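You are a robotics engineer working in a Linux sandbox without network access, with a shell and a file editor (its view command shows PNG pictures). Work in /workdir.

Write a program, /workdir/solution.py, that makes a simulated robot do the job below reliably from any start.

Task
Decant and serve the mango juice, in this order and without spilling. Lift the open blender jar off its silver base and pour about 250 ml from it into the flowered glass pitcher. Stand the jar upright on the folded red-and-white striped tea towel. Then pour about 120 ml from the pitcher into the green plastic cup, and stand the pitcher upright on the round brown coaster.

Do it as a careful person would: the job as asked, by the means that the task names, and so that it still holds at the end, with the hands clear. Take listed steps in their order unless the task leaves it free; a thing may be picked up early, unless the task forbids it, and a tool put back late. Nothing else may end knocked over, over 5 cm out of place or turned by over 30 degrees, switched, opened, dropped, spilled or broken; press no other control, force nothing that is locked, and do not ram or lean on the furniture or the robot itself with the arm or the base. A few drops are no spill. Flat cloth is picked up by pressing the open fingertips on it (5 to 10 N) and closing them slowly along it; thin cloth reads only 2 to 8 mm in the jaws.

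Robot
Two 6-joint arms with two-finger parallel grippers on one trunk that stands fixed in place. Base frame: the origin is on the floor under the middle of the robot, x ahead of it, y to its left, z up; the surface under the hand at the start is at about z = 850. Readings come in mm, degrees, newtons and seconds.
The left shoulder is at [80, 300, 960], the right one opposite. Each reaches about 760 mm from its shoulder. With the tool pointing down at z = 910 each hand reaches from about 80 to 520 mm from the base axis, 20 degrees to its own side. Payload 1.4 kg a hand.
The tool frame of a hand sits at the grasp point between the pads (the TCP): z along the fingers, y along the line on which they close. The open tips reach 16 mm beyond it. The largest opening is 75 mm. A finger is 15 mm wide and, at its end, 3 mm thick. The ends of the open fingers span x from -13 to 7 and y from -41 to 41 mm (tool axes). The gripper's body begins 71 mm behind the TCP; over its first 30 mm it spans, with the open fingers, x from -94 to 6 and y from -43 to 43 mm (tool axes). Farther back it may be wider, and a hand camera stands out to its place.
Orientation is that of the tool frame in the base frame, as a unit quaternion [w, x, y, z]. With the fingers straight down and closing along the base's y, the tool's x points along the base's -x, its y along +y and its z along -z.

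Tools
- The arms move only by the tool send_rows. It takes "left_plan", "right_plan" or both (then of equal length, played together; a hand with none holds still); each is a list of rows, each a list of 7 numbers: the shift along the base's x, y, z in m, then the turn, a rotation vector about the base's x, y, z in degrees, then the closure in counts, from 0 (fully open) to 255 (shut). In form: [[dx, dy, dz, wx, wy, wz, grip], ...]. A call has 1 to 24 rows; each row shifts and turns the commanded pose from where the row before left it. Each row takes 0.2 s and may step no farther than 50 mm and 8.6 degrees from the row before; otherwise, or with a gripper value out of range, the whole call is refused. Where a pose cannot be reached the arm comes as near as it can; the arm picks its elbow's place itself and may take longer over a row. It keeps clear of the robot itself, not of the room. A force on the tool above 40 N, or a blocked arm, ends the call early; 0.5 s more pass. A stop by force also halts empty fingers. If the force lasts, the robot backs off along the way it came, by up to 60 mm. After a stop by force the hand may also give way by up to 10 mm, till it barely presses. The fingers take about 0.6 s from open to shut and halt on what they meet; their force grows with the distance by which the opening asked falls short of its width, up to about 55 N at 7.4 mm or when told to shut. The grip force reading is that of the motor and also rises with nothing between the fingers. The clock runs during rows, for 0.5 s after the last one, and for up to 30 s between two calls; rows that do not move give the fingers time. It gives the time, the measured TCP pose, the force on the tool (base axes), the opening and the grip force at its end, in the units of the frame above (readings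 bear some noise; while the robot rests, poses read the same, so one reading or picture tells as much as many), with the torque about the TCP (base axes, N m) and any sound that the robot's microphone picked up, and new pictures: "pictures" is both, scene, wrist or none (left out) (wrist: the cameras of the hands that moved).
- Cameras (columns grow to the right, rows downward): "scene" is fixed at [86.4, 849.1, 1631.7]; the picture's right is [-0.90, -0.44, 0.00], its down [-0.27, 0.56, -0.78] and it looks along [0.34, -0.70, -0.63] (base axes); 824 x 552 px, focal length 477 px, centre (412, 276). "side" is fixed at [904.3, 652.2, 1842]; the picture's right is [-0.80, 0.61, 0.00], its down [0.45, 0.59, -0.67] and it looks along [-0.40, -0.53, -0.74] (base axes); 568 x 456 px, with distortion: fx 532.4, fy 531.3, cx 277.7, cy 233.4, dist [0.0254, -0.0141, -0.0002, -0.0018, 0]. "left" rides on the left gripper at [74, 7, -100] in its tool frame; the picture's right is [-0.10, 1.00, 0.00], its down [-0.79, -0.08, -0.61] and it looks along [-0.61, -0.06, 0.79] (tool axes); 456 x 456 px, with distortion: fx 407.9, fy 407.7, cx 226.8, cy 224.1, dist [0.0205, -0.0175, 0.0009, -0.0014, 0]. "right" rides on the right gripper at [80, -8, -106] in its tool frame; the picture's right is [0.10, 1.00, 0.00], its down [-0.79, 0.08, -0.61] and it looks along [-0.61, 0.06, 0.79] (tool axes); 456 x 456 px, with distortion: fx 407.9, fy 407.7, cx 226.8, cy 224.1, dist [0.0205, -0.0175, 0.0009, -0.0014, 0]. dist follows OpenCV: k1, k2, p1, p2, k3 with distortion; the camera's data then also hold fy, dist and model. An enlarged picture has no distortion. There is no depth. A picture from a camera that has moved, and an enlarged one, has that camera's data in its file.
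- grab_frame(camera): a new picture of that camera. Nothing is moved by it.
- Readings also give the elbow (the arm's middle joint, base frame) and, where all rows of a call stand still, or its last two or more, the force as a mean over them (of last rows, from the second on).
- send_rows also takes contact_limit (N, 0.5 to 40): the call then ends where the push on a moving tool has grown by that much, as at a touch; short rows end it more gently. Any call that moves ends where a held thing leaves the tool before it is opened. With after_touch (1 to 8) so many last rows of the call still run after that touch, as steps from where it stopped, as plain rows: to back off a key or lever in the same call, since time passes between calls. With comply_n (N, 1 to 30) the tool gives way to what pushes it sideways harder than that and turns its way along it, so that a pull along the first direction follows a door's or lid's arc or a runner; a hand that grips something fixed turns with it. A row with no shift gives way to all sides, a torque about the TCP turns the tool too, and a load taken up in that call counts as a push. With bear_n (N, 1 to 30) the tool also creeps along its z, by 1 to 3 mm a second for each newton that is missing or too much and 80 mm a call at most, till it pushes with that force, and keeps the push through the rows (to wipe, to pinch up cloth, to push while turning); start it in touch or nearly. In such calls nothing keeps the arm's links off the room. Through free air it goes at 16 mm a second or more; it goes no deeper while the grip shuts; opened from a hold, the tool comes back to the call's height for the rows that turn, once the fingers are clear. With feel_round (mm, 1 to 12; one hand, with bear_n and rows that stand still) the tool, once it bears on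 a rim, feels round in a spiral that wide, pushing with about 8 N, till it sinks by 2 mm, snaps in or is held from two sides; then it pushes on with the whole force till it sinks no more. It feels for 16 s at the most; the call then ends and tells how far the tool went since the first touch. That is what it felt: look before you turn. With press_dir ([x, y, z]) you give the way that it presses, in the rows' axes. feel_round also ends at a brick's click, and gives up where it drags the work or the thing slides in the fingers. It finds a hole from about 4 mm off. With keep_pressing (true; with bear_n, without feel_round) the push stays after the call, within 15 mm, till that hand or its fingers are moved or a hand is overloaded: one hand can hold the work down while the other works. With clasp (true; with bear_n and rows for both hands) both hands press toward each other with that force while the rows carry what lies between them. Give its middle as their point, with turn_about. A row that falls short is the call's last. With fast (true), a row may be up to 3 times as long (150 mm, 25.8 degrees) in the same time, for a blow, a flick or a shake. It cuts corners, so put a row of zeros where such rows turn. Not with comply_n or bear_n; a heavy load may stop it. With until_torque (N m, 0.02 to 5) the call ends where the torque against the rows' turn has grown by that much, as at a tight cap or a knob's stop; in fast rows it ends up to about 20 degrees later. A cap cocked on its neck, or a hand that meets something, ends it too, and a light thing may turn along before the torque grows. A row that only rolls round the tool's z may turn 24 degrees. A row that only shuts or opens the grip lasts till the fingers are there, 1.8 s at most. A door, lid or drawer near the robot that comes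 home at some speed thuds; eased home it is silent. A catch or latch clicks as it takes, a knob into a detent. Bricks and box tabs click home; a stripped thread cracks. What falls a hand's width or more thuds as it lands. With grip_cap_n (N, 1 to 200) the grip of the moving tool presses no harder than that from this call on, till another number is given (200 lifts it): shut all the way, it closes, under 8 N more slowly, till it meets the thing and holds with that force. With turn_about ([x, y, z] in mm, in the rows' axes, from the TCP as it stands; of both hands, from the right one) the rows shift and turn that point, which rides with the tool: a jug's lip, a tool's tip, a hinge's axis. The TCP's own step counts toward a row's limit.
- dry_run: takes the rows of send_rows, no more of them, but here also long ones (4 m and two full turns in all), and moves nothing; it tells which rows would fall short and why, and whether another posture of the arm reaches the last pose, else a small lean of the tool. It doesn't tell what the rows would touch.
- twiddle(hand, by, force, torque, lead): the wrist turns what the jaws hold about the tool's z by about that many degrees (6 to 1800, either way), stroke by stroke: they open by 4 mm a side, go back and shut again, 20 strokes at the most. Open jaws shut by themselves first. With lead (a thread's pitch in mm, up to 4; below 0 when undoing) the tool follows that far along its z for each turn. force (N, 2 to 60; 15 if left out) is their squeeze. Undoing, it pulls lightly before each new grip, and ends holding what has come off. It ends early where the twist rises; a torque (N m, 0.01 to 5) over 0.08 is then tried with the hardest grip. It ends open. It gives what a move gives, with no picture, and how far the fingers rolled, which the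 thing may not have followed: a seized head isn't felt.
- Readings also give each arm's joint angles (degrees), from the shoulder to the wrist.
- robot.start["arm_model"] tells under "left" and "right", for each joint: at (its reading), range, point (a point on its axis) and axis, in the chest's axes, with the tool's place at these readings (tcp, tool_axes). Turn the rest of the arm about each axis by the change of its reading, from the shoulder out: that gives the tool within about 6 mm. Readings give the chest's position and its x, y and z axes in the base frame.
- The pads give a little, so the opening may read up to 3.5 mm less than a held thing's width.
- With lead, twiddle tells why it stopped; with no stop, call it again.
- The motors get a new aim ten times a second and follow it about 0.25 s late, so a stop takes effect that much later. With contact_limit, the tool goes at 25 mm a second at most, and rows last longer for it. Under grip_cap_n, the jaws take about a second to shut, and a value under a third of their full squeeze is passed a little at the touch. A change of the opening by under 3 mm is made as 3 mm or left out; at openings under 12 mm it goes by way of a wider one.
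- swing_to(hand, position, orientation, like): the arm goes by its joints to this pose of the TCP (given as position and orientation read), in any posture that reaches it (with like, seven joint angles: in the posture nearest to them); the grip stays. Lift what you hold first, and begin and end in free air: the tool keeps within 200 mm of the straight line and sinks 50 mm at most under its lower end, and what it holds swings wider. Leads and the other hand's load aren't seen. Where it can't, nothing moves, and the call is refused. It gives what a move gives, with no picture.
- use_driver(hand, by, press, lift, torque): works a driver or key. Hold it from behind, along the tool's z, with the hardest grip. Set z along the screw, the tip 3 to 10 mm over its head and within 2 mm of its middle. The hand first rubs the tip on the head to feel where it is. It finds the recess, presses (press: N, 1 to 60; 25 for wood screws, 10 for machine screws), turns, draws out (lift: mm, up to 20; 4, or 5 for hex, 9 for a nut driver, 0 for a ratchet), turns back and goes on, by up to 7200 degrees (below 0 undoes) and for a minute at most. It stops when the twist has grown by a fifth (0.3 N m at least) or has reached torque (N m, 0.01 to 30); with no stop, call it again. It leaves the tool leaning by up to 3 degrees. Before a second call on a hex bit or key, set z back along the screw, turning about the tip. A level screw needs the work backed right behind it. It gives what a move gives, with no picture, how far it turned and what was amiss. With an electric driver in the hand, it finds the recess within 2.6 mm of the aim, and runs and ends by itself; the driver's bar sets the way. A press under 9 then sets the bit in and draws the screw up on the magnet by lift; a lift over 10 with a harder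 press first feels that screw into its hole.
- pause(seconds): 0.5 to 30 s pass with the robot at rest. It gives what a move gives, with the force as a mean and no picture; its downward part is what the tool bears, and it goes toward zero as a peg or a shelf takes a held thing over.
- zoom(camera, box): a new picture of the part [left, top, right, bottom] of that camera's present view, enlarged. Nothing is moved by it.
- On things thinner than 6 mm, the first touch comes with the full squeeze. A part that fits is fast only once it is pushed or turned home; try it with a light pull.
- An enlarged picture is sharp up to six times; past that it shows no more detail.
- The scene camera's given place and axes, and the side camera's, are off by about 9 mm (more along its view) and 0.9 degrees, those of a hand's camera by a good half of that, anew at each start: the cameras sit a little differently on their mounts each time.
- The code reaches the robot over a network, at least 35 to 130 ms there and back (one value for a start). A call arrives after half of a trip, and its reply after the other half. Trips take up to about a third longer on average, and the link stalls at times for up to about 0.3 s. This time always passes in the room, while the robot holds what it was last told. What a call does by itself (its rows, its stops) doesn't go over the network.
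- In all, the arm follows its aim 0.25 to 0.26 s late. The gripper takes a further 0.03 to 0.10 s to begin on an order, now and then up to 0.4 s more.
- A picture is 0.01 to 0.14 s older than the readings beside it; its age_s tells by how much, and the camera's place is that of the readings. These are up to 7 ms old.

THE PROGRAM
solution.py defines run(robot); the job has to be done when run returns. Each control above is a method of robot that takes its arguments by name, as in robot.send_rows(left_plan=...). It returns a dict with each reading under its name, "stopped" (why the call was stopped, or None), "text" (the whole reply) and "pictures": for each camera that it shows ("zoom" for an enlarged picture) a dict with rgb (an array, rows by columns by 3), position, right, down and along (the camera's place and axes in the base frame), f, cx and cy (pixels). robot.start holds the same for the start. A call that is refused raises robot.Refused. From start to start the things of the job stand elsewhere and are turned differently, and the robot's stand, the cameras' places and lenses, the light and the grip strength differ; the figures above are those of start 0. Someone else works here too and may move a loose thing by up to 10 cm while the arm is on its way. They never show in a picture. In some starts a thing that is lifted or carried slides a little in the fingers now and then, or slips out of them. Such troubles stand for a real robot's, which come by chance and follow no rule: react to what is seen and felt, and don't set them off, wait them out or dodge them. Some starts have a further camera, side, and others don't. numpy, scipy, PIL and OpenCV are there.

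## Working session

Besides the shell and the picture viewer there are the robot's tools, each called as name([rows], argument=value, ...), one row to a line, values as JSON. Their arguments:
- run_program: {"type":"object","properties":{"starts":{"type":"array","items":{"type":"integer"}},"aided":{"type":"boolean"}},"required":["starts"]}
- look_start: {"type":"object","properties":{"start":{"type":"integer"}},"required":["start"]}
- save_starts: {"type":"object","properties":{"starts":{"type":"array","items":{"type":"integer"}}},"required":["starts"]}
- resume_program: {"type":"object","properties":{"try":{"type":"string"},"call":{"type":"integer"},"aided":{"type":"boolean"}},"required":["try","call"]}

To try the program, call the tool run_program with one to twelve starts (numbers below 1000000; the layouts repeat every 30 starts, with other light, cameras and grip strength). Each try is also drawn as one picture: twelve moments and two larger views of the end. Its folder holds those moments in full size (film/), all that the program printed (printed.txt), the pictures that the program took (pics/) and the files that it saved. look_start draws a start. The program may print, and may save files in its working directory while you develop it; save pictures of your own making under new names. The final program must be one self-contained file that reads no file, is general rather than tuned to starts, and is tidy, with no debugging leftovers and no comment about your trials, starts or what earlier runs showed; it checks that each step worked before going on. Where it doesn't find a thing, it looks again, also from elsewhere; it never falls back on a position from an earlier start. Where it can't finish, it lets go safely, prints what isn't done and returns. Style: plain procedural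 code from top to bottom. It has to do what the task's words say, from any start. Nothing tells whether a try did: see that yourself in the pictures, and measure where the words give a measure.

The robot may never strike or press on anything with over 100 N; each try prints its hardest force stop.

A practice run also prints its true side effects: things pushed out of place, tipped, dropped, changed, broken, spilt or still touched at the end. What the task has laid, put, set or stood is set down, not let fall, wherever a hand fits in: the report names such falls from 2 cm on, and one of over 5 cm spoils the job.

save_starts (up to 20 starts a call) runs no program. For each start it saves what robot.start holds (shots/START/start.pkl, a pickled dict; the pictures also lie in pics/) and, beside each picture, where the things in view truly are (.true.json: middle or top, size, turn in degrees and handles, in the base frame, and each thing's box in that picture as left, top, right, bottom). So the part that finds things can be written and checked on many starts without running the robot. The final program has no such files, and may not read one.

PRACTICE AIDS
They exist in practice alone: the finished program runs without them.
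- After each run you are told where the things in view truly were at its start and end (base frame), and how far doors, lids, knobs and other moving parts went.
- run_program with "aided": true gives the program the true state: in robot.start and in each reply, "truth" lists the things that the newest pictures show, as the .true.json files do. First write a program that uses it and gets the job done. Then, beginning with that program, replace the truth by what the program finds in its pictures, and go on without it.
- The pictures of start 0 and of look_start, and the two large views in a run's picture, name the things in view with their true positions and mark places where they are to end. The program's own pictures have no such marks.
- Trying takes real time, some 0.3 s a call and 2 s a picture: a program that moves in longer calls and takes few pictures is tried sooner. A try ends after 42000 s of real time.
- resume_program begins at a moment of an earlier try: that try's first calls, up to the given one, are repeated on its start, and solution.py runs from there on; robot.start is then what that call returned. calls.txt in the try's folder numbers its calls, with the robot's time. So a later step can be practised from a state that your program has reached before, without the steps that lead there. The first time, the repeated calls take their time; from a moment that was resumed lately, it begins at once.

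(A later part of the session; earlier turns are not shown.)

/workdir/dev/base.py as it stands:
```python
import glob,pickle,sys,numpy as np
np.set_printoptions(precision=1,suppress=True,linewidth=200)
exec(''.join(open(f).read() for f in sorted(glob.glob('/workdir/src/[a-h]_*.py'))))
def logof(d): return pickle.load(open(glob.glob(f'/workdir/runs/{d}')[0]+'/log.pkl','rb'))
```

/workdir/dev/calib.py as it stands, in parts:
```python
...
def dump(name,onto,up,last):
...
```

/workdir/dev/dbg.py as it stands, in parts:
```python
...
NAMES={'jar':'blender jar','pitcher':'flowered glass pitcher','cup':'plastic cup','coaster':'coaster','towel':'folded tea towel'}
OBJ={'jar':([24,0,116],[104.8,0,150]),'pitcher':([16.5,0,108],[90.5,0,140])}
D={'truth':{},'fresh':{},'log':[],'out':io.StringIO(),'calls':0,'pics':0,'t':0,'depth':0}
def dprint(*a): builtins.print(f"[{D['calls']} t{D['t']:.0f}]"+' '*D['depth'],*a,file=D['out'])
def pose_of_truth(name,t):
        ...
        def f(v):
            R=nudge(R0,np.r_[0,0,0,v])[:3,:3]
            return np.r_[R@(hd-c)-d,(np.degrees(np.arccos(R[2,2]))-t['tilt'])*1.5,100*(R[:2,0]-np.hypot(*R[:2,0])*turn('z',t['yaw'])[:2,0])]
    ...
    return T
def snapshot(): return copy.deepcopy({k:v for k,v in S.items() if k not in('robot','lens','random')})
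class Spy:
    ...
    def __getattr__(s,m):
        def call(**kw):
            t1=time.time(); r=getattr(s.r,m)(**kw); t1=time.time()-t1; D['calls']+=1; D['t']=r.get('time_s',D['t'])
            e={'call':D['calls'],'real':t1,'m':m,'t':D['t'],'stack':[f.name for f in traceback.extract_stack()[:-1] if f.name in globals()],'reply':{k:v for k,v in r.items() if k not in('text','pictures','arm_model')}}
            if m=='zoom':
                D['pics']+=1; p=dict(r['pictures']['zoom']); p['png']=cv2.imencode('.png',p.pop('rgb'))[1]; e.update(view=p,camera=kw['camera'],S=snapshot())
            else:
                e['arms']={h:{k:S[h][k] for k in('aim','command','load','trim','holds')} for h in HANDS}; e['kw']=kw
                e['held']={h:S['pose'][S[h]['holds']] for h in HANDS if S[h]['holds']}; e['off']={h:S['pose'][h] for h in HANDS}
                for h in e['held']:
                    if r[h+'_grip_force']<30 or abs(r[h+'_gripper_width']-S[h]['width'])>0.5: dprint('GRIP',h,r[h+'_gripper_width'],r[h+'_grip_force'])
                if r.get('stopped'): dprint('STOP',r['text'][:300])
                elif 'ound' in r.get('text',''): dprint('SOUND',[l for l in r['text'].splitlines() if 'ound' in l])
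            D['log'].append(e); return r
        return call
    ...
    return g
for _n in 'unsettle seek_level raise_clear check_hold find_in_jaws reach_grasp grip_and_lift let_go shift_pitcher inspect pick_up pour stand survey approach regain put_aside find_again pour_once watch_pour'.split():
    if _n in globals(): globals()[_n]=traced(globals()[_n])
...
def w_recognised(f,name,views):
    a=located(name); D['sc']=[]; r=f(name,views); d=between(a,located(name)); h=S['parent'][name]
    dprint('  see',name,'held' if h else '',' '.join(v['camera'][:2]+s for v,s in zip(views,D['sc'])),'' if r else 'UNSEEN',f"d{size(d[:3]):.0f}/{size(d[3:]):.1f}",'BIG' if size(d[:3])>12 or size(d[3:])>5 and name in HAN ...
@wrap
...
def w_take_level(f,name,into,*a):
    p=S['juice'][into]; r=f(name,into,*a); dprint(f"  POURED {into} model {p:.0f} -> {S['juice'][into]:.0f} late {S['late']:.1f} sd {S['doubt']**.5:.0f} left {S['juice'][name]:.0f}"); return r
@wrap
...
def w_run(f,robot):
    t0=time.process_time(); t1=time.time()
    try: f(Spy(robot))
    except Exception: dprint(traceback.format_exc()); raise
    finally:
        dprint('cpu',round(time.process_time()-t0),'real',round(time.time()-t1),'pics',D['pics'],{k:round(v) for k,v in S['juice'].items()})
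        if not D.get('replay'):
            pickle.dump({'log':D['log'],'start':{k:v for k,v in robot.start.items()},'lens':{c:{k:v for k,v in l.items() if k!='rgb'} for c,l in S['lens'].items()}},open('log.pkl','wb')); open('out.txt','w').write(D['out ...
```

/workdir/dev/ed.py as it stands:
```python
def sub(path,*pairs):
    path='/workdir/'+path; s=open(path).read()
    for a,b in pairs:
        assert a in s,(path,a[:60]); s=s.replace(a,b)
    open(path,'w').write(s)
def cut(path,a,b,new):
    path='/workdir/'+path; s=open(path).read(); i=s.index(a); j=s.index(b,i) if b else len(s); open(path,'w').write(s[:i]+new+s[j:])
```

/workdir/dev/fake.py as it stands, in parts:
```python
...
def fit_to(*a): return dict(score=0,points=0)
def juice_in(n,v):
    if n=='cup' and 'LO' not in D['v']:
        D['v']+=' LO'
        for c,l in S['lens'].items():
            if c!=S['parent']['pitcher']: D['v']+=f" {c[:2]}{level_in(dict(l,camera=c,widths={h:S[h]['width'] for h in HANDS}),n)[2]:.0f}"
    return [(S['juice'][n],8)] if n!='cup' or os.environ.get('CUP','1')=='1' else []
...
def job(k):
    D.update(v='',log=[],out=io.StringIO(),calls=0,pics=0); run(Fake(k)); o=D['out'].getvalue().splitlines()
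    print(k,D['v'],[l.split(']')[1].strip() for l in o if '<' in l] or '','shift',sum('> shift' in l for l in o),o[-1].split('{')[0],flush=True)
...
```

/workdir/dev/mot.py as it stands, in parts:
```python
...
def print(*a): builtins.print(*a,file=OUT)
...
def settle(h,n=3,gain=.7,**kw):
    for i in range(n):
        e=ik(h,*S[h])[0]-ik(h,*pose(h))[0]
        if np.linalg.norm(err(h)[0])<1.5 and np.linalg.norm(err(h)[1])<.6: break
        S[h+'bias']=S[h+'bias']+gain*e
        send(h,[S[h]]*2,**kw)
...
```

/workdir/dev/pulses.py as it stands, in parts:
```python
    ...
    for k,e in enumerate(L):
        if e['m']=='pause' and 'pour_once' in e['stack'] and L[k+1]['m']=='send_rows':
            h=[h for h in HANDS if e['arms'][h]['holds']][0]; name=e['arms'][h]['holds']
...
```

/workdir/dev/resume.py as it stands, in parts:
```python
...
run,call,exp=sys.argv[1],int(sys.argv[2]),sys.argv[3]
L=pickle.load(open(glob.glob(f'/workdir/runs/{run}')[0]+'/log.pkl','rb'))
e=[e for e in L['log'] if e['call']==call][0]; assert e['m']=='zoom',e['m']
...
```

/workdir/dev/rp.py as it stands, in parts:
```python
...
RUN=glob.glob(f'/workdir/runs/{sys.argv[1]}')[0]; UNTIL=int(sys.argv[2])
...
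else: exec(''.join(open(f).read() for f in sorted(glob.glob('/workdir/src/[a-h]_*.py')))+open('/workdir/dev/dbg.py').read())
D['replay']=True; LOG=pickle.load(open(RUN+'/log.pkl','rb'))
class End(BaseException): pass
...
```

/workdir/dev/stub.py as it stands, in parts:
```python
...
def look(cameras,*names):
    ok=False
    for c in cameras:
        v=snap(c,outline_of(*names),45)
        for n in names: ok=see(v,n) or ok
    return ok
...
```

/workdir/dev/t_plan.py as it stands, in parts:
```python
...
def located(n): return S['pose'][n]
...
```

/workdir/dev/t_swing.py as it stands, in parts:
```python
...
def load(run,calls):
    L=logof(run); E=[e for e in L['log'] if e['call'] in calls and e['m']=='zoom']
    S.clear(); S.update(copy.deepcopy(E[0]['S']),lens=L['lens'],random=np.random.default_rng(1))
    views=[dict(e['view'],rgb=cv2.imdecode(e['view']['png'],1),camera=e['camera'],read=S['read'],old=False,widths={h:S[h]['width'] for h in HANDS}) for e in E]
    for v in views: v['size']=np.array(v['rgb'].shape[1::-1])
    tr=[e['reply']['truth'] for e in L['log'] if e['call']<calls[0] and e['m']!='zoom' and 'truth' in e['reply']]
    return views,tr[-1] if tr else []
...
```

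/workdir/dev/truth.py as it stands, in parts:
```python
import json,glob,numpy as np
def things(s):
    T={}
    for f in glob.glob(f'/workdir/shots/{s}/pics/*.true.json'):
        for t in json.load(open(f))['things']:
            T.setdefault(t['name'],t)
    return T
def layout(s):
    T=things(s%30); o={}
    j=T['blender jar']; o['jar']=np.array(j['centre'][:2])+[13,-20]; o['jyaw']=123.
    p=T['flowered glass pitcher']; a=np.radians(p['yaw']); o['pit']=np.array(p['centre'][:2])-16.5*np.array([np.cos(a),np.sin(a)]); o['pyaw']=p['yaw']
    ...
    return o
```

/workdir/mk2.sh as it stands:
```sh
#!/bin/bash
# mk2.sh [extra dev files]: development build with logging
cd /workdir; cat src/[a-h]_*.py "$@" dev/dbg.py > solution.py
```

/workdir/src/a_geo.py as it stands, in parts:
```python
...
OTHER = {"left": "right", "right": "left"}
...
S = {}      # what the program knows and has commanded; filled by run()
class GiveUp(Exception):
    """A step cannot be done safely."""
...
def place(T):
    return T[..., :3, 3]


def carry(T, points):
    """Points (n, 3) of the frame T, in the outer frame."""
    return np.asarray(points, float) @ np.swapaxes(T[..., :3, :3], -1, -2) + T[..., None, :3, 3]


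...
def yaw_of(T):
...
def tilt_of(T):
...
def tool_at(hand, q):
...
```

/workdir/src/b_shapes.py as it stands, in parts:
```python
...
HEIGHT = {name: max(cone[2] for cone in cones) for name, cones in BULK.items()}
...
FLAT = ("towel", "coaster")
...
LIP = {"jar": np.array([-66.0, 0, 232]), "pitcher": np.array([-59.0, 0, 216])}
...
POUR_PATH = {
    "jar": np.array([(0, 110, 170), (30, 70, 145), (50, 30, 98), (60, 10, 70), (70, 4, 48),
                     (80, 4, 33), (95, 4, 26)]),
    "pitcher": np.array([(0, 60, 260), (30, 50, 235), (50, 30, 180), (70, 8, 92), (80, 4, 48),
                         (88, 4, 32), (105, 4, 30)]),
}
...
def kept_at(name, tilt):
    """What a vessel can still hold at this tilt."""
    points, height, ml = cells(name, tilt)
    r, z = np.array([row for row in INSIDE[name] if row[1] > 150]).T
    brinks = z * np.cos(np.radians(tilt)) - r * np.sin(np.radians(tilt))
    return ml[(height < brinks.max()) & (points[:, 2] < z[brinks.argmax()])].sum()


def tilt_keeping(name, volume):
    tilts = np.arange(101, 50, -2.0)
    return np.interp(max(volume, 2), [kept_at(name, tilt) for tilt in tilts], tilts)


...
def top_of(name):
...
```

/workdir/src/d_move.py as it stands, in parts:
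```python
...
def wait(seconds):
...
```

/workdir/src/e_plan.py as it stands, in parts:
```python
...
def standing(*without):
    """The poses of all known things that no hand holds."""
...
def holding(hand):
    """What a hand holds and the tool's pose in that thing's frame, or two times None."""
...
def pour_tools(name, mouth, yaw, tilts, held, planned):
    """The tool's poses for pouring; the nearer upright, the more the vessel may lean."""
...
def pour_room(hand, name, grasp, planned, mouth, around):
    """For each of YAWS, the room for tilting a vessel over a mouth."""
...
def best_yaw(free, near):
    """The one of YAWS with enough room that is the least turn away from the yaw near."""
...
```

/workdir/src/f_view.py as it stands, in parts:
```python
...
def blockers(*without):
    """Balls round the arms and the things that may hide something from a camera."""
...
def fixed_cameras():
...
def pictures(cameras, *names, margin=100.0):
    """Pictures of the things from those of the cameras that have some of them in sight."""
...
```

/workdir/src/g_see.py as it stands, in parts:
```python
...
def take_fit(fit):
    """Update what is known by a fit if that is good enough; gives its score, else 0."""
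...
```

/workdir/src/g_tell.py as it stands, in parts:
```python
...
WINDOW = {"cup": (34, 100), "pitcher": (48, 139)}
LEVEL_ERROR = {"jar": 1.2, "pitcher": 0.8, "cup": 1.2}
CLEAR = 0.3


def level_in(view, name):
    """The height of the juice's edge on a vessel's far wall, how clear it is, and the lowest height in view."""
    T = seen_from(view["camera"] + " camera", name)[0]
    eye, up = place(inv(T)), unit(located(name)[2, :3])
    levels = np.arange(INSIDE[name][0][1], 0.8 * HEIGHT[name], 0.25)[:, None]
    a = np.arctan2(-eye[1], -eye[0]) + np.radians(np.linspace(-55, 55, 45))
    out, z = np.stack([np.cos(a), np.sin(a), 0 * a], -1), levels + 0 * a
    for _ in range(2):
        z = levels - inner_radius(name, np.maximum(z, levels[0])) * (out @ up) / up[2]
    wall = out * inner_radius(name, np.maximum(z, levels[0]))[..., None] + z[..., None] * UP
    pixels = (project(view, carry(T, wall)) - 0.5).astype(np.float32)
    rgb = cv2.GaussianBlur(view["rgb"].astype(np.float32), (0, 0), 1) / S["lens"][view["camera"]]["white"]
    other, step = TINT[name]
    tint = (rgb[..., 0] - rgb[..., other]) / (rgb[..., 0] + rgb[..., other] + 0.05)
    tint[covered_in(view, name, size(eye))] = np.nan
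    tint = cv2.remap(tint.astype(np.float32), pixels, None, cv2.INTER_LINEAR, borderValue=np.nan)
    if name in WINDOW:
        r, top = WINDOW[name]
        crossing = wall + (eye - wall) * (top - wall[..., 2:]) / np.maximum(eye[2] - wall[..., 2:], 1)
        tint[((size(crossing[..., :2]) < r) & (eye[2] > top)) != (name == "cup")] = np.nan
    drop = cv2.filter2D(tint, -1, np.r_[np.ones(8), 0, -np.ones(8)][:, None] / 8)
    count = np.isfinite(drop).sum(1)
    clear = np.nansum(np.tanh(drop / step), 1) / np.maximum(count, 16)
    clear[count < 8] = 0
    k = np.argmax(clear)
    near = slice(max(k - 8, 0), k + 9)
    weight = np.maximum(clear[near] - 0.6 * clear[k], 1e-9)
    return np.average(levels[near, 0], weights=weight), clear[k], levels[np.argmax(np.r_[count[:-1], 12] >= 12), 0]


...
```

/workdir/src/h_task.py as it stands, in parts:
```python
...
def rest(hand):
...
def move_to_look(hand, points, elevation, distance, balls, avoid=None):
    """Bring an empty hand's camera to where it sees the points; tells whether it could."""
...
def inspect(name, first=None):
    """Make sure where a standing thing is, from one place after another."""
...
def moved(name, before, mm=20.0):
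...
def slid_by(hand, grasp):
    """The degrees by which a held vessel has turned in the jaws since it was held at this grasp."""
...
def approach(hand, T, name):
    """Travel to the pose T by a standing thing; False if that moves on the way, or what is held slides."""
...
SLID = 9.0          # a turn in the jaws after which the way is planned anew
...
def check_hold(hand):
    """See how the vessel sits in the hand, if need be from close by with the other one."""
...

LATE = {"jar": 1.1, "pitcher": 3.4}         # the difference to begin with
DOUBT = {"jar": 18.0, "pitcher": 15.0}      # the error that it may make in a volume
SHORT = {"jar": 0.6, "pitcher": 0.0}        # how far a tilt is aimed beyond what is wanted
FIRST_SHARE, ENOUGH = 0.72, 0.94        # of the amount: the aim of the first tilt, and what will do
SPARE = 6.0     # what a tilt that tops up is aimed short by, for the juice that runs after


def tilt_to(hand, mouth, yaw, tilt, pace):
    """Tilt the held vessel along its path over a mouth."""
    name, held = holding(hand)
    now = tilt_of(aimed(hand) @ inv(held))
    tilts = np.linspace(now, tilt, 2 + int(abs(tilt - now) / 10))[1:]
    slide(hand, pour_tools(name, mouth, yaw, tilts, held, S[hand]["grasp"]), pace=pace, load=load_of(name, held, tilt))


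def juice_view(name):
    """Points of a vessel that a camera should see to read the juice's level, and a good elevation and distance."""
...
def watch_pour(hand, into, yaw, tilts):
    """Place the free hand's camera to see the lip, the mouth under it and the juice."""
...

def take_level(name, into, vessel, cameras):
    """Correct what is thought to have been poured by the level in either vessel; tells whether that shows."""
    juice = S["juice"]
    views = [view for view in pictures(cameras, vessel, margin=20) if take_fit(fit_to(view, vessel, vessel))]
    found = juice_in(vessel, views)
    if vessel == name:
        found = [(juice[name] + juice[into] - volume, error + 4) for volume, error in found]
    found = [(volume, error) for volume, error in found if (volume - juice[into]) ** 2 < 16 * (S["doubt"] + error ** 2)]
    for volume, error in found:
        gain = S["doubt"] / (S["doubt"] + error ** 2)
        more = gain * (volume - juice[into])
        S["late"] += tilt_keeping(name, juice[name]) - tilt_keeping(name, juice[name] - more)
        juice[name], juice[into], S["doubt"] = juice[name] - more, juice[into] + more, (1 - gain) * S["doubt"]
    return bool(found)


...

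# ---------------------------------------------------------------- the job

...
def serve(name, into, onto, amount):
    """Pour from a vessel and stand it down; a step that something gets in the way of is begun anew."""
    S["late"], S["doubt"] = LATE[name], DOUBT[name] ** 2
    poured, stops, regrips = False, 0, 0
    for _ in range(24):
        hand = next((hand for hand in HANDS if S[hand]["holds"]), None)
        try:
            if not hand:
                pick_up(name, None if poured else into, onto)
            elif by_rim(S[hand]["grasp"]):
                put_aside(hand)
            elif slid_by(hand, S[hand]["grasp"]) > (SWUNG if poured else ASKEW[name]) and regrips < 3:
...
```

```bash
cd /workdir && export OMP_NUM_THREADS=1 && cat dev/fake.py && cat dev/show.py && grep -ln "log.pkl" dev/*.py && sed -n '/> pick_up pitcher/,/> pour pitcher/p' runs/037_start47/out.txt | cut -c1-150 | tail -24; cat dev/ed.py
```

```text
"kinematic stand-in for the robot, to shake out the planning"
import sys,pickle,json,glob,os; sys.path.insert(0,'/workdir/dev')
for f in sorted(glob.glob('/workdir/src/[a-h]_*.py')): exec(compile(open(f).read(),f,'exec'))
from truth import things
class Fake:
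    class Refused(Exception): pass
    def __init__(s,k):
        s.start=pickle.load(open(f'/workdir/shots/{k}/start.pkl','rb')); s.T=things(k); s.t=0; D['T']=s.T
    def reply(s):
        r={'stopped':None,'time_s':s.t}
        for h in HANDS:
            T=tool_at(h,S[h]['aim']); q=Rotation.from_matrix(T[:3,:3]).as_quat()
            r.update({h+'_position':place(T),h+'_orientation':[q[3],*q[:3]],h+'_gripper_width':max(S[h]['opening'],12),h+'_grip_force':50,h+'_joint angles':np.insert(S[h]['aim'],2,0)})
        return r
    def send_rows(s,**k):
        rows=k.get('left_plan') or k['right_plan']; s.t+=.2*len(rows)+.5
        return s.reply()
    def pause(s,seconds): s.t+=seconds; return s.reply()
    def zoom(s,camera,box): return dict(pictures={'zoom':dict(rgb=np.zeros((4,4,3),np.uint8))})
def check_fingers(h): pass
def recognised(n,v): return True
def fit_to(*a): return dict(score=0,points=0)
def juice_in(n,v):
    if n=='cup' and 'LO' not in D['v']:
        D['v']+=' LO'
        for c,l in S['lens'].items():
            if c!=S['parent']['pitcher']: D['v']+=f" {c[:2]}{level_in(dict(l,camera=c,widths={h:S[h]['width'] for h in HANDS}),n)[2]:.0f}"
    return [(S['juice'][n],8)] if n!='cup' or os.environ.get('CUP','1')=='1' else []
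def true(n): return pose_of_truth(n,D['T'][NAMES[n]])
def candidates(n,v,a,z):
    if n=='glass': return [(20,np.r_[place(true('jar'))[:2]+d,850]) for d in [(-155,-330),(-165,-450),(-150,-570),(-140,-700)]]
    return [(50,place(true(n)))]
def find_handle(n,v): S['pose'][n]=true(n); return True
exec(open('/workdir/dev/dbg.py').read()); D['replay']=True
@wrap
def w_send(f,h,P,L):
    n,g=holding(h); st=[x.name for x in traceback.extract_stack() if x.name in globals() and x.name[:2]!='w_']
    A=standing('towel','coaster','blender' if n=='jar' else '')
    if 'blender' not in S['found']: A={m:true(m) for m in('jar','pitcher','cup')}
    fr=room(h,np.array(P),A,n,g,NO_LOAD,other_arm(h)).min()
    if fr<0 and not {'reach_grasp','grip_and_lift','let_go'}&set(st): D['v']+=f"\n   tight {h} {fr:.1f} {joint_room(h,P).min():.1f} { {k:round(float(gap(*moving_balls(h,np.array(P),n,g),{k:T}).min())) for k,T in A.items()} } arm {ball_gap(*moving_balls(h,np.array(P),n,g),*other_arm(h)).min():.0f} {room(h,np.array(P),A,n,g,NO_LOAD,other_arm(h)).round()} {st[-6:-1]}"
    if np.abs(np.diff(np.vstack([S[h]['aim'],P]),axis=0)).max()>15: D['v']+=f"\n   jump {h} {st[-6:-1]}"
    f(h,P,L)
@wrap
def w_move_to_look(f,h,P,e,d,b,avoid=None):
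    r=f(h,P,e,d,b,avoid); C=located(h+' camera'); ray=P.mean(0)-place(C)
    if avoid or not r: D['v']+=f" | {h[0]} {r and ''}v{in_sight(h,C,P,b).mean():.2f} el{np.degrees(np.arcsin(-unit(ray)[2])):.0f} d{size(ray):.0f}"
    return r
@wrap
def w_route(f,h,g):
    try: return f(h,g)
    except GiveUp:
        n,gr=holding(h); Q=np.stack([S[h]['aim'],g]); D['v']+=f"\n  route fail {h} {room(h,Q,standing(),n,gr,NO_LOAD,other_arm(h)).round(1)} {headroom(h,Q).round(1)} {place(located(h)).round()} {place(tool_at(h,g)).round()} {[x.name for x in traceback.extract_stack() if x.name in globals() and x.name[:2]!='w_'][-4:]}"; raise
@wrap
def w_check_hold(f,h):
    sw=os.environ.get('SWING'); st=[x.name for x in traceback.extract_stack()]
    if sw:
        name,where,tipped,turned=sw.split(','); tipped,turned=float(tipped),float(turned)
        if S[h]['holds']==name and where in st and 'SW' not in D['v'] and not by_rim(S[h]['grasp']):
            D['v']+=' SW'; g=S[h]['grasp']
            S['pose'][name]=shift(7*min(abs(turned)/30,1),0,-DEPTH[name])@turn('y',tipped)@turn('x',turned*np.sign(g[1,2]))@shift(z=DEPTH[name])@inv(g)
    return f(h)
@wrap
def w_let_go(f,h,spot,share):
    n=S[h]['holds']; t=tilt_of(located(n)); f(h,spot,share)
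    if share: D['v']+=f" [down {n} share {share:.2f} tilt {t:.0f} off {size(place(located(n))-spot):.0f}]"
def job(k):
    D.update(v='',log=[],out=io.StringIO(),calls=0,pics=0); run(Fake(k)); o=D['out'].getvalue().splitlines()
    print(k,D['v'],[l.split(']')[1].strip() for l in o if '<' in l] or '','shift',sum('> shift' in l for l in o),o[-1].split('{')[0],flush=True)
if __name__=='__main__':
    from multiprocessing import Pool
    with Pool(2) as p: p.map(job,list(map(int,sys.argv[1:])),1)
"show.py RUN call:name ... : fit from the logged state, and draw"
__name__='x'; exec(open('/workdir/dev/t_swing.py').read())
sys.path.insert(0,'/workdir'); from mont import mont
tiles=[]; run=None
for a in sys.argv[1:]:
    if ':' not in a: run=a; continue
    call,name=a.split(':'); (v,),tr=load(run,[int(call)]); fit=fit_to(v,name,name)
    im=v['rgb'][...,::-1].copy(); T=seen_from(v['camera']+' camera',name)[0]; _,px,_,seen=drawn(v,name,T); k=2
    cov=covered_in(v,name,T[2,3]); im[cov]=im[cov]*.6
    im=cv2.resize(im,None,fx=k,fy=k,interpolation=cv2.INTER_CUBIC)
    if 'edges' in sys.argv or 1:
        for p in prepared(v,name,T[2,3])['edges'][0]: im[int(p[1]*k),int(p[0]*k)]=(0,160,0)
    for p in px[seen][::2]: cv2.circle(im,(p*k).astype(int).tolist(),3,(255,0,0),-1)
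    for p in fit.get('pixels',[]): cv2.circle(im,(p*k).astype(int).tolist(),3,(0,0,255),-1)
    cv2.putText(im,f"{call} {v['camera']} {fit['score']:.0f} sh{fit['share']:.2f} n{fit['points']}",(5,42),0,1.5,(0,0,255),3); tiles.append(im)
mont(tiles,'/workdir/v/m.jpg',3,600)
dev/base.py
dev/dbg.py
dev/ds.py
dev/fric.py
dev/jl.py
dev/lg.py
dev/mot.py
dev/replay.py
dev/resume.py
dev/rp.py
dev/stiff.py
dev/t_b.py
dev/t_geo.py
dev/t_survey.py
dev/t_towel.py
[306 t444] > pick_up pitcher cup coaster
[308 t444]    see pitcher  sc28 si29  d0/0.0  
[310 t444]    see cup  sc21 si7  d0/0.0  
[312 t444]    see coaster  sc21 si21  d0/0.0  
[312 t444]  > inspect pitcher left
[316 t451]     see pitcher  sc25 si29 le10  d2/0.1  
[316 t451]  > reach_grasp left pitcher
[316 t451]   > approach left pitcher
[320 t454]      see pitcher  sc31 si29 le14  d0/0.0  
[328 t463]     see pitcher  le10 sc27 si23  d1/0.0  
[332 t467]     see pitcher  le14  d0/0.0  
[338 t474]     see pitcher  le11  d0/0.0  
[340 t476]     see pitcher  le6  d0/0.0  
[341 t478]  > grip_and_lift left pitcher 22.0
[343 t480]   > find_in_jaws pitcher 15.6
[343 t480]   < find_in_jaws False
[343 t480]     see pitcher held le6  d4/1.6  tilt 0.7 w16.0 slid [0, 0, 0]
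[348 t490]   > check_hold left
[351 t490]      see pitcher held le3 sc13 si11  d16/5.9 BIG tilt 4.9 w16.0 slid [5, 0, 1]
[351 t490] > raise_clear left
[352 t495]  > check_hold left
[355 t495]     see pitcher held le2 sc19 si23  d3/0.4  tilt 5.0 w16.0 slid [6, 0, 1]
[355 t495] > pour pitcher cup 120.0
def sub(path,*pairs):
    path='/workdir/'+path; s=open(path).read()
    for a,b in pairs:
        assert a in s,(path,a[:60]); s=s.replace(a,b)
    open(path,'w').write(s)
def cut(path,a,b,new):
    path='/workdir/'+path; s=open(path).read(); i=s.index(a); j=s.index(b,i) if b else len(s); open(path,'w').write(s[:i]+new+s[j:])
```

```bash
cd /workdir && export OMP_NUM_THREADS=1 && cat > /tmp/e.py <<'EOF'
import sys; sys.path.insert(0,'dev')
from ed import sub, cut
sub('src/g_tell.py',
 ('LEVEL_ERROR = {"jar": 1.2, "pitcher": 0.8, "cup": 1.2}\n','LEVEL_ERROR = {"jar": 1.2, "pitcher": 0.8, "cup": 1.2}\nFULLEST = {"jar": 185.0, "pitcher": 60.0, "cup": 85.0}      # up to where a level is looked for\n'),
 ('0.8 * HEIGHT[name], 0.25)','FULLEST[name], 0.25)'))
cut('src/h_task.py','LATE = {"jar"','def tilt_to','''LATE = {"jar": 1.1, "pitcher": 3.4}         # the difference to begin with
SHORT = {"jar": 0.6, "pitcher": 0.0}        # how far a tilt is aimed beyond what is wanted
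PER_DEGREE = 27.0       # about so much more runs out for each degree
RESERVE = 80.0          # what the first tilt leaves lacking, in case the vessel is steeper than it seems
PORTION = 0.8           # of what is lacking, the most that any tilt aims at
ENOUGH, LEAST = 0.94, 0.89      # of the amount: where pouring ends, and what will do if it was broken off
TRICKLE, FAINT = 5.0, 50.0      # so little is no sign that juice ran, and so little may show no level


''')
cut('src/h_task.py','def take_level','# ---------------------------------------------------------------- the job','''def book(name, into, more):
    S["juice"][name] -= more
    S["juice"][into] += more


def take_level(name, into, vessel, cameras):
    """Correct what is thought to have been poured by the level in either vessel; tells whether that shows."""
    juice, shown = S["juice"], False
    views = [view for view in pictures(cameras, vessel, margin=20) if take_fit(fit_to(view, vessel, vessel))]
    found = juice_in(vessel, views)
    if vessel == name:
        found = [(juice[name] + juice[into] - volume, error + 4) for volume, error in found]
    usual = np.median([juice[into]] + [volume for volume, _ in found])
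    for volume, error in sorted(found, key=lambda pair: abs(pair[0] - usual)):
        if (volume - juice[into]) ** 2 < 16 * (S["doubt"] + error ** 2):
            gain = S["doubt"] / (S["doubt"] + error ** 2)
            book(name, into, gain * (volume - juice[into]))
            S["doubt"], shown = (1 - gain) * S["doubt"], True
    return shown


def seek_level(name, into):
    """Look for the level from elsewhere: in the vessel that got the juice, else in the one that gave it."""
    hand = OTHER[S["parent"][name]]
    S["doubt"] += PER_DEGREE ** 2
    for vessel in (into, name):
        move_to_look(hand, *juice_view(vessel), blockers(hand, vessel))
        if take_level(name, into, vessel, [hand] + fixed_cameras()):
            break


def reckon_flow(hand, into, had, readings):
    """Book what the held vessel has lost of the volume that it had, at these readings; gives its tilt there."""
    name = S[hand]["holds"]
    tilt = tilt_of(tool_at(hand, readings + S["pose"][hand]) @ S["pose"][name])
    book(name, into, S["juice"][name] - min(had, kept_at(name, tilt - S["late"])))
    return tilt


def tip(hand, into, yaw, amount):
    """One tilt that should pour the amount, and back to where nothing runs; gives the tilt and readings at its top."""
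    name, juice, mouth, width = S[hand]["holds"], S["juice"], top_of(into), S[hand]["width"]
    brink = tilt_keeping(name, juice[name] - amount)
    tilt = min(brink + S["late"], POUR_PATH[name][-1, 0])
    tilt_to(hand, mouth, yaw, tilt - 9, 0.6)
    if abs(S[hand]["width"] - width) < 0.6:         # else the vessel has shifted in the jaws
        S["doubt"] += max(S["reserve"] / 2.5, 0.04 * (juice[into] + amount) + 3) ** 2
        S["reserve"] -= RESERVE / 2
        lag = np.clip(tilt - 9 - tilt_of(located(name)), -1.5, 1.5)
        tilt_to(hand, mouth, yaw, tilt + lag + SHORT[name], 0.2)
        wait(1.2)
    readings = S["read"][hand]
    top = reckon_flow(hand, into, juice[name], readings)
    tilt_to(hand, mouth, yaw, brink - 22, 0.6)
    wait(1.5)
    return top, readings


def pour_once(hand, into, yaw, lacking, cameras):
    """Pour a part of what is lacking and learn from it; gives the vessels seen, and whether to go on."""
    name, juice = S[hand]["holds"], S["juice"]
    had = juice[name]
    thought, readings = tip(hand, into, yaw, min(lacking - S["reserve"], PORTION * lacking))
    seen = look(cameras, into, name)
    top = reckon_flow(hand, into, had, readings)
    surplus = PER_DEGREE * (top - thought)          # the vessel may have slid, before the top or after it
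    S["doubt"] += surplus ** 2
    if not take_level(name, into, into, cameras[1:]):
        return seen, abs(surplus) < PER_DEGREE and (juice[into] < FAINT or had - juice[name] < TRICKLE)
    late = top - tilt_keeping(name, juice[name])
    if had - juice[name] > TRICKLE:
        S.update(late=late, reserve=surplus)
    else:
        S.update(late=max(late, S["late"]), reserve=max(surplus, S["reserve"]))
    return seen, True


def pour(name, into, amount):
    """Tilt the held vessel over another until that has got the amount; False if it had to break off."""
    hand, juice = S["parent"][name], S["juice"]
    held, planned, before = holding(hand)[1], S[hand]["grasp"], located(into)
    cameras = [hand, OTHER[hand]] + fixed_cameras()
    rest(OTHER[hand])
    yaw = best_yaw(pour_room(hand, name, held, planned, top_of(into), standing(*FLAT)), yaw_of(located(name)))
    if not approach(hand, pour_tools(name, top_of(into), yaw, 0.0, held, planned), into):
        return False
    onset = tilt_keeping(name, juice[name])
    watch_pour(hand, into, yaw, np.array([onset - 18, onset + 12]))
    seen, mouth, measured, tilts = look(cameras, into, name), None, True, [0.55 * onset, onset - 18]
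    S.update(late=LATE[name], reserve=RESERVE)
    try:
        for _ in range(12):
            steady = len(seen) == 2 and not moved(into, before, 30) and slid_by(hand, held) < SLID
            if not (steady and measured) or juice[into] > ENOUGH * amount:
                break
            mouth = top_of(into)
            if tilts:
                tilt_to(hand, mouth, yaw, tilts.pop(0), 0.6)
                settle(hand, 3)
                seen = look(cameras, into, name)
            else:
                seen, measured = pour_once(hand, into, yaw, amount - juice[into], cameras)
        else:
            if juice[into] < LEAST * amount:
                raise GiveUp(f"the {name} gives no more juice")
    finally:
        if mouth is not None and S[hand]["width"] > 0.4 * S[hand]["gripped"]:
            tilt_to(hand, mouth, yaw, 0.0, 0.7)
    check_hold(hand)
    if into not in seen:
        inspect(into)
    if not measured:
        seek_level(name, into)
    return juice[into] >= LEAST * amount


''')
sub('src/h_task.py',('''    S["late"], S["doubt"] = LATE[name], DOUBT[name] ** 2
''','''    S["doubt"] = 0.0        # the variance of the volume poured
'''))
sub('dev/dbg.py',
 ("""pickle.dump({'log':D['log'],'start':{k:v for k,v in robot.start.items()},'lens':{c:{k:v for k,v in l.items() if k!='rgb'} for c,l in S['lens'].items()}},open('log.pkl','wb')); open('out.txt','w').write(D['out'].getvalue())""",
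  """b=pickle.dumps({'log':D['log'],'start':{k:v for k,v in robot.start.items()},'lens':{c:{k:v for k,v in l.items() if k!='rgb'} for c,l in S['lens'].items()}}); open('out.txt','w').write(D['out'].getvalue())
            for k in range(0,len(b),30000000): open(f'log.{k//30000000:02d}','wb').write(b[k:k+30000000])"""),
 ("""dprint(f"  POURED {into} model {p:.0f} -> {S['juice'][into]:.0f} late {S['late']:.1f} sd {S['doubt']**.5:.0f} left {S['juice'][name]:.0f}"); return r""",
  """dprint(f"  POURED {into} model {p:.0f} -> {S['juice'][into]:.0f} {'' if r else 'UNSHOWN'} sd {S['doubt']**.5:.0f} left {S['juice'][name]:.0f}"); return r
@wrap
def w_pour_once(f,*a):
    r=f(*a); dprint(f"  LATE {S['late']:.1f} reserve {S['reserve']:.0f} go {r[1]}"); return r"""),
 ("pour_once watch_pour'","tip watch_pour'"),
 ("""D['log'].append(e); return r""","""D['truth'].update({t['name']:t for t in r.get('truth') or []}); D['log'].append(e); return r"""),
 ("""if h else ''); return r""","""if h else '',err_of(name)); return r"""),
 ("def snapshot():","""def err_of(name):
    t=D['truth'].get(NAMES.get(name))
    if not t or name not in OBJ: return ''
    A,B=pose_of_truth(name,t),located(name); lip=carry(B,[LIP[name]])[0]-carry(A,[LIP[name]])[0]; h=S['parent'][name]
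    return f"ERR lip {lip.round().astype(int).tolist()} tilt {tilt_of(B)-tilt_of(A):+.1f}" if h else f"ERR {(place(B)-place(A)).round().astype(int).tolist()}"
def snapshot():"""))
sub('dev/base.py',("def logof(d): return pickle.load(open(glob.glob(f'/workdir/runs/{d}')[0]+'/log.pkl','rb'))","def logof(d): return pickle.loads(b''.join(open(f,'rb').read() for f in sorted(glob.glob(glob.glob(f'/workdir/runs/{d}')[0]+'/log.*'))))"))
sub('dev/rp.py',("pickle.load(open(RUN+'/log.pkl','rb'))","pickle.loads(b''.join(open(f,'rb').read() for f in sorted(glob.glob(RUN+'/log.*'))))"))
sub('dev/resume.py',("pickle.load(open(glob.glob(f'/workdir/runs/{run}')[0]+'/log.pkl','rb'))","pickle.loads(b''.join(open(f,'rb').read() for f in sorted(glob.glob(glob.glob(f'/workdir/runs/{run}')[0]+'/log.*'))))"))
sub('dev/pulses.py',("'pour_once' in e['stack']","'tip' in e['stack']"))
EOF
python /tmp/e.py && cat dev/t_swing.py | head -30; python dev/fake.py 3 16 && CUP=0 python dev/fake.py 3 && cat > /tmp/f.py <<'EOF'
import sys; __name__='x'
exec(open('/workdir/dev/fake.py').read())
job(3); print('\n'.join(l for l in D['out'].getvalue().splitlines() if any(w in l for w in ('POURED','LATE','> tip','> pour','seek'))))
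EOF
python /tmp/f.py; CUP=0 python /tmp/f.py | tail -25; grep -n "DOUBT\|SPARE\|FIRST_SHARE" src/*
```

```text
exec(open('/workdir/dev/base.py').read())
import copy,time
NAMES={'jar':'blender jar','pitcher':'flowered glass pitcher'}
def load(run,calls):
    L=logof(run); E=[e for e in L['log'] if e['call'] in calls and e['m']=='zoom']
    S.clear(); S.update(copy.deepcopy(E[0]['S']),lens=L['lens'],random=np.random.default_rng(1))
    views=[dict(e['view'],rgb=cv2.imdecode(e['view']['png'],1),camera=e['camera'],read=S['read'],old=False,widths={h:S[h]['width'] for h in HANDS}) for e in E]
    for v in views: v['size']=np.array(v['rgb'].shape[1::-1])
    tr=[e['reply']['truth'] for e in L['log'] if e['call']<calls[0] and e['m']!='zoom' and 'truth' in e['reply']]
    return views,tr[-1] if tr else []
if __name__=='__main__':
  for run,calls in (('013_start0',[294]),('013_start0',[294,295]),('013_start0',[294,295,296]),('013_start0',[311,312,313]),('013_start0',[327,328,329]),('013_start0',[327,328,329,330]),('013_start10',[260]),('013_start10',[260,261]),('013_start10',[260,261,262]),('013_start10',[266]),('013_start10',[266,267]),('013_start10',[266,267,268]),('013_start12',[106]),('013_start12',[106,107])):
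    views,tr=load(run,calls); h=[h for h in HANDS if S[h]['holds']][0]; name=S[h]['holds']
    t=time.time(); r=recognised(name,views); t=time.time()-t
    d=Rotation.from_matrix((S['pose'][name]@S[h]['grasp'])[:3,:3]).as_euler('YZX',degrees=True)
    print(run,calls,r,'rot',d,'rod',(carry(S['pose'][name],place(S[h]['grasp'])[None]))[0],'tilt',tilt_of(located(name)).round(),'centre',carry(located(name),[[16.5,0,108]] if name=='pitcher' else [[24,0,116]])[0].round(),[(x['tilt'],x['centre']) for x in tr if x['name']==NAMES[name]],[(v['camera'][:2],round(f['score']),round(float(f['share']),2)) for v in views for f in [fit_to(v,name,name)]],f'{t:.1f}s')
The pitcher got about 253 ml, and the jar stands on the towel.
The cup got about 127 ml, and the pitcher stands on the coaster.
3  | r v0.98 el22 d514 | r v0.96 el25 d460 | r v0.99 el56 d425 LO sc33 ri3 si39 | r v1.00 el25 d405  shift 0 [294 t309] cpu 9 real 9 pics 174 
The pitcher got about 253 ml, and the jar stands on the towel.
The cup got about 127 ml, and the pitcher stands on the coaster.
16  | r v0.98 el22 d561 | r v1.00 el25 d503 | l v1.00 el61 d410 LO sc14 le3 si20 | l v1.00 el26 d369  shift 1 [353 t340] cpu 9 real 9 pics 208 
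The pitcher got about 253 ml, and the jar stands on the towel.
The cup got about 108 ml, and the pitcher stands on the coaster.
3  | r v0.98 el22 d514 | r v0.96 el25 d460 | r v0.99 el56 d425 LO sc33 ri3 si39 | r v1.00 el61 d430 | r v1.00 el25 d402 ['< pour False'] shift 0 [361 t369] cpu 12 real 12 pics 216 
The pitcher got about 253 ml, and the jar stands on the towel.
The cup got about 127 ml, and the pitcher stands on the coaster.
3  | r v0.98 el22 d514 | r v0.96 el25 d460 | r v0.99 el56 d425 LO sc33 ri3 si39 | r v1.00 el25 d405  shift 0 [294 t309] cpu 10 real 10 pics 174 
[81 t92] > pour jar pitcher 250.0
[101 t110]  > tip left pitcher 120.0 170.0
[113 t120]    POURED pitcher model 187 -> 187  sd 8 left 138
[113 t120]    LATE 1.1 reserve 0 go True
[113 t120]  > tip left pitcher 120.0 50.3
[125 t131]    POURED pitcher model 253 -> 253  sd 7 left 72
[125 t131]    LATE 1.0 reserve 0 go True
[200 t208] > pour pitcher cup 120.0
[217 t225]  > tip left cup 75.0 40.0
[229 t236]    POURED cup model 41 -> 41  sd 8 left 212
[229 t236]    LATE 3.4 reserve 0 go True
[229 t236]  > tip left cup 75.0 63.1
[241 t247]    POURED cup model 105 -> 105  sd 6 left 147
[241 t247]    LATE 3.3 reserve 0 go True
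[241 t247]  > tip left cup 75.0 11.7
[253 t258]    POURED cup model 127 -> 127  sd 6 left 126
[253 t258]    LATE 2.8 reserve 0 go True
[125 t131]    POURED pitcher model 253 -> 253  sd 7 left 72
[125 t131]    LATE 1.0 reserve 0 go True
[200 t208] > pour pitcher cup 120.0
[217 t225]  > tip left cup 75.0 40.0
[229 t236]    POURED cup model 41 -> 41 UNSHOWN sd 32 left 212
[229 t236]    LATE 3.4 reserve 40 go True
[229 t236]  > tip left cup 75.0 38.9
[241 t247]    POURED cup model 82 -> 82 UNSHOWN sd 36 left 170
[241 t247]    LATE 3.4 reserve 0 go False
[247 t254]  > seek_level pitcher cup
[251 t256]     POURED cup model 82 -> 82 UNSHOWN sd 45 left 170
[255 t258]     POURED cup model 82 -> 82  sd 12 left 170
[255 t258] > pour pitcher cup 120.0
[274 t279]  > tip left cup 75.0 -42.3
[286 t290]    POURED cup model 82 -> 82 UNSHOWN sd 34 left 170
[286 t290]    LATE 3.4 reserve 40 go True
[286 t290]  > tip left cup 75.0 -2.3
[298 t301]    POURED cup model 82 -> 82 UNSHOWN sd 38 left 170
[298 t301]    LATE 3.4 reserve 0 go True
[298 t301]  > tip left cup 75.0 30.2
[310 t312]    POURED cup model 108 -> 108 UNSHOWN sd 38 left 144
[310 t312]    LATE 3.4 reserve -40 go False
[316 t319]  > seek_level pitcher cup
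[320 t320]     POURED cup model 108 -> 108 UNSHOWN sd 47 left 144
[324 t323]     POURED cup model 108 -> 108  sd 12 left 144
```

```bash
cd /workdir && export OMP_NUM_THREADS=1 && cat > /tmp/t.py <<'EOF'
exec(open('dev/base.py').read())
print([round(kept_at('pitcher',t)) for t in np.arange(84,96,0.5)])
print([round(kept_at('pitcher',tilt_keeping('pitcher',v))-v) for v in range(60,270,10)])
print([round(kept_at('jar',tilt_keeping('jar',v))-v) for v in range(20,350,15)])
EOF
python /tmp/t.py; cat > /tmp/e.py <<'EOF'
import sys; sys.path.insert(0,'dev')
from ed import sub, cut
sub('src/b_shapes.py',
 ('    return ml[(height < brinks.max()) & (points[:, 2] < z[brinks.argmax()])].sum()',
  '    under = np.clip((brinks.max() - height) / 2 + 0.5, 0, 1)\n    return (ml * under)[points[:, 2] < z[brinks.argmax()]].sum()'),
 ('np.arange(101, 50, -2.0)','np.arange(101, 50, -1.0)'))
EOF
python /tmp/e.py; python /tmp/t.py; python /tmp/f.py; ./mk2.sh
```

```text
[282, 268, 254, 240, 226, 213, 200, 187, 175, 163, 154, 146, 126, 126, 114, 105, 97, 88, 79, 71, 63, 55, 48, 41]
[-1, 0, 0, -1, 0, 1, 2, -4, 4, -3, 0, -2, -3, -1, 0, -1, -1, -1, 0, 0, -1]
[-1, -1, -1, 0, -1, -1, 0, -1, -1, 0, 1, -1, -1, -1, 0, -1, -1, 0, 0, 1, 0, 0]
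[282, 268, 254, 240, 226, 213, 200, 187, 174, 164, 153, 143, 134, 124, 115, 105, 96, 88, 79, 71, 63, 56, 48, 41]
[0, 0, 0, 0, 0, 0, 0, 0, 0, 0, 0, 0, 0, 0, 0, 0, 0, 0, 0, 0, 0]
[0, 0, 0, 0, 0, 0, 0, 0, 0, 0, 0, 0, 0, 0, 0, 0, 0, 0, 0, 0, 0, 0]
The pitcher got about 251 ml, and the jar stands on the towel.
The cup got about 117 ml, and the pitcher stands on the coaster.
3  | r v0.98 el22 d514 | r v0.96 el25 d460 | r v0.99 el56 d425 LO sc33 ri3 si39 | r v1.00 el25 d405  shift 0 [294 t309] cpu 10 real 10 pics 174 
[81 t92] > pour jar pitcher 250.0
[101 t110]  > tip left pitcher 120.0 170.0
[113 t120]    POURED pitcher model 187 -> 187  sd 8 left 138
[113 t120]    LATE 1.1 reserve 0 go True
[113 t120]  > tip left pitcher 120.0 50.5
[125 t131]    POURED pitcher model 251 -> 251  sd 7 left 74
[125 t131]    LATE 1.1 reserve 0 go True
[200 t208] > pour pitcher cup 120.0
[217 t225]  > tip left cup 75.0 40.0
[229 t236]    POURED cup model 40 -> 40  sd 8 left 211
[229 t236]    LATE 3.4 reserve 0 go True
[229 t236]  > tip left cup 75.0 63.9
[241 t247]    POURED cup model 104 -> 104  sd 6 left 147
[241 t247]    LATE 3.4 reserve 0 go True
[241 t247]  > tip left cup 75.0 12.7
[253 t258]    POURED cup model 117 -> 117  sd 6 left 135
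[253 t258]    LATE 3.4 reserve 0 go True
```

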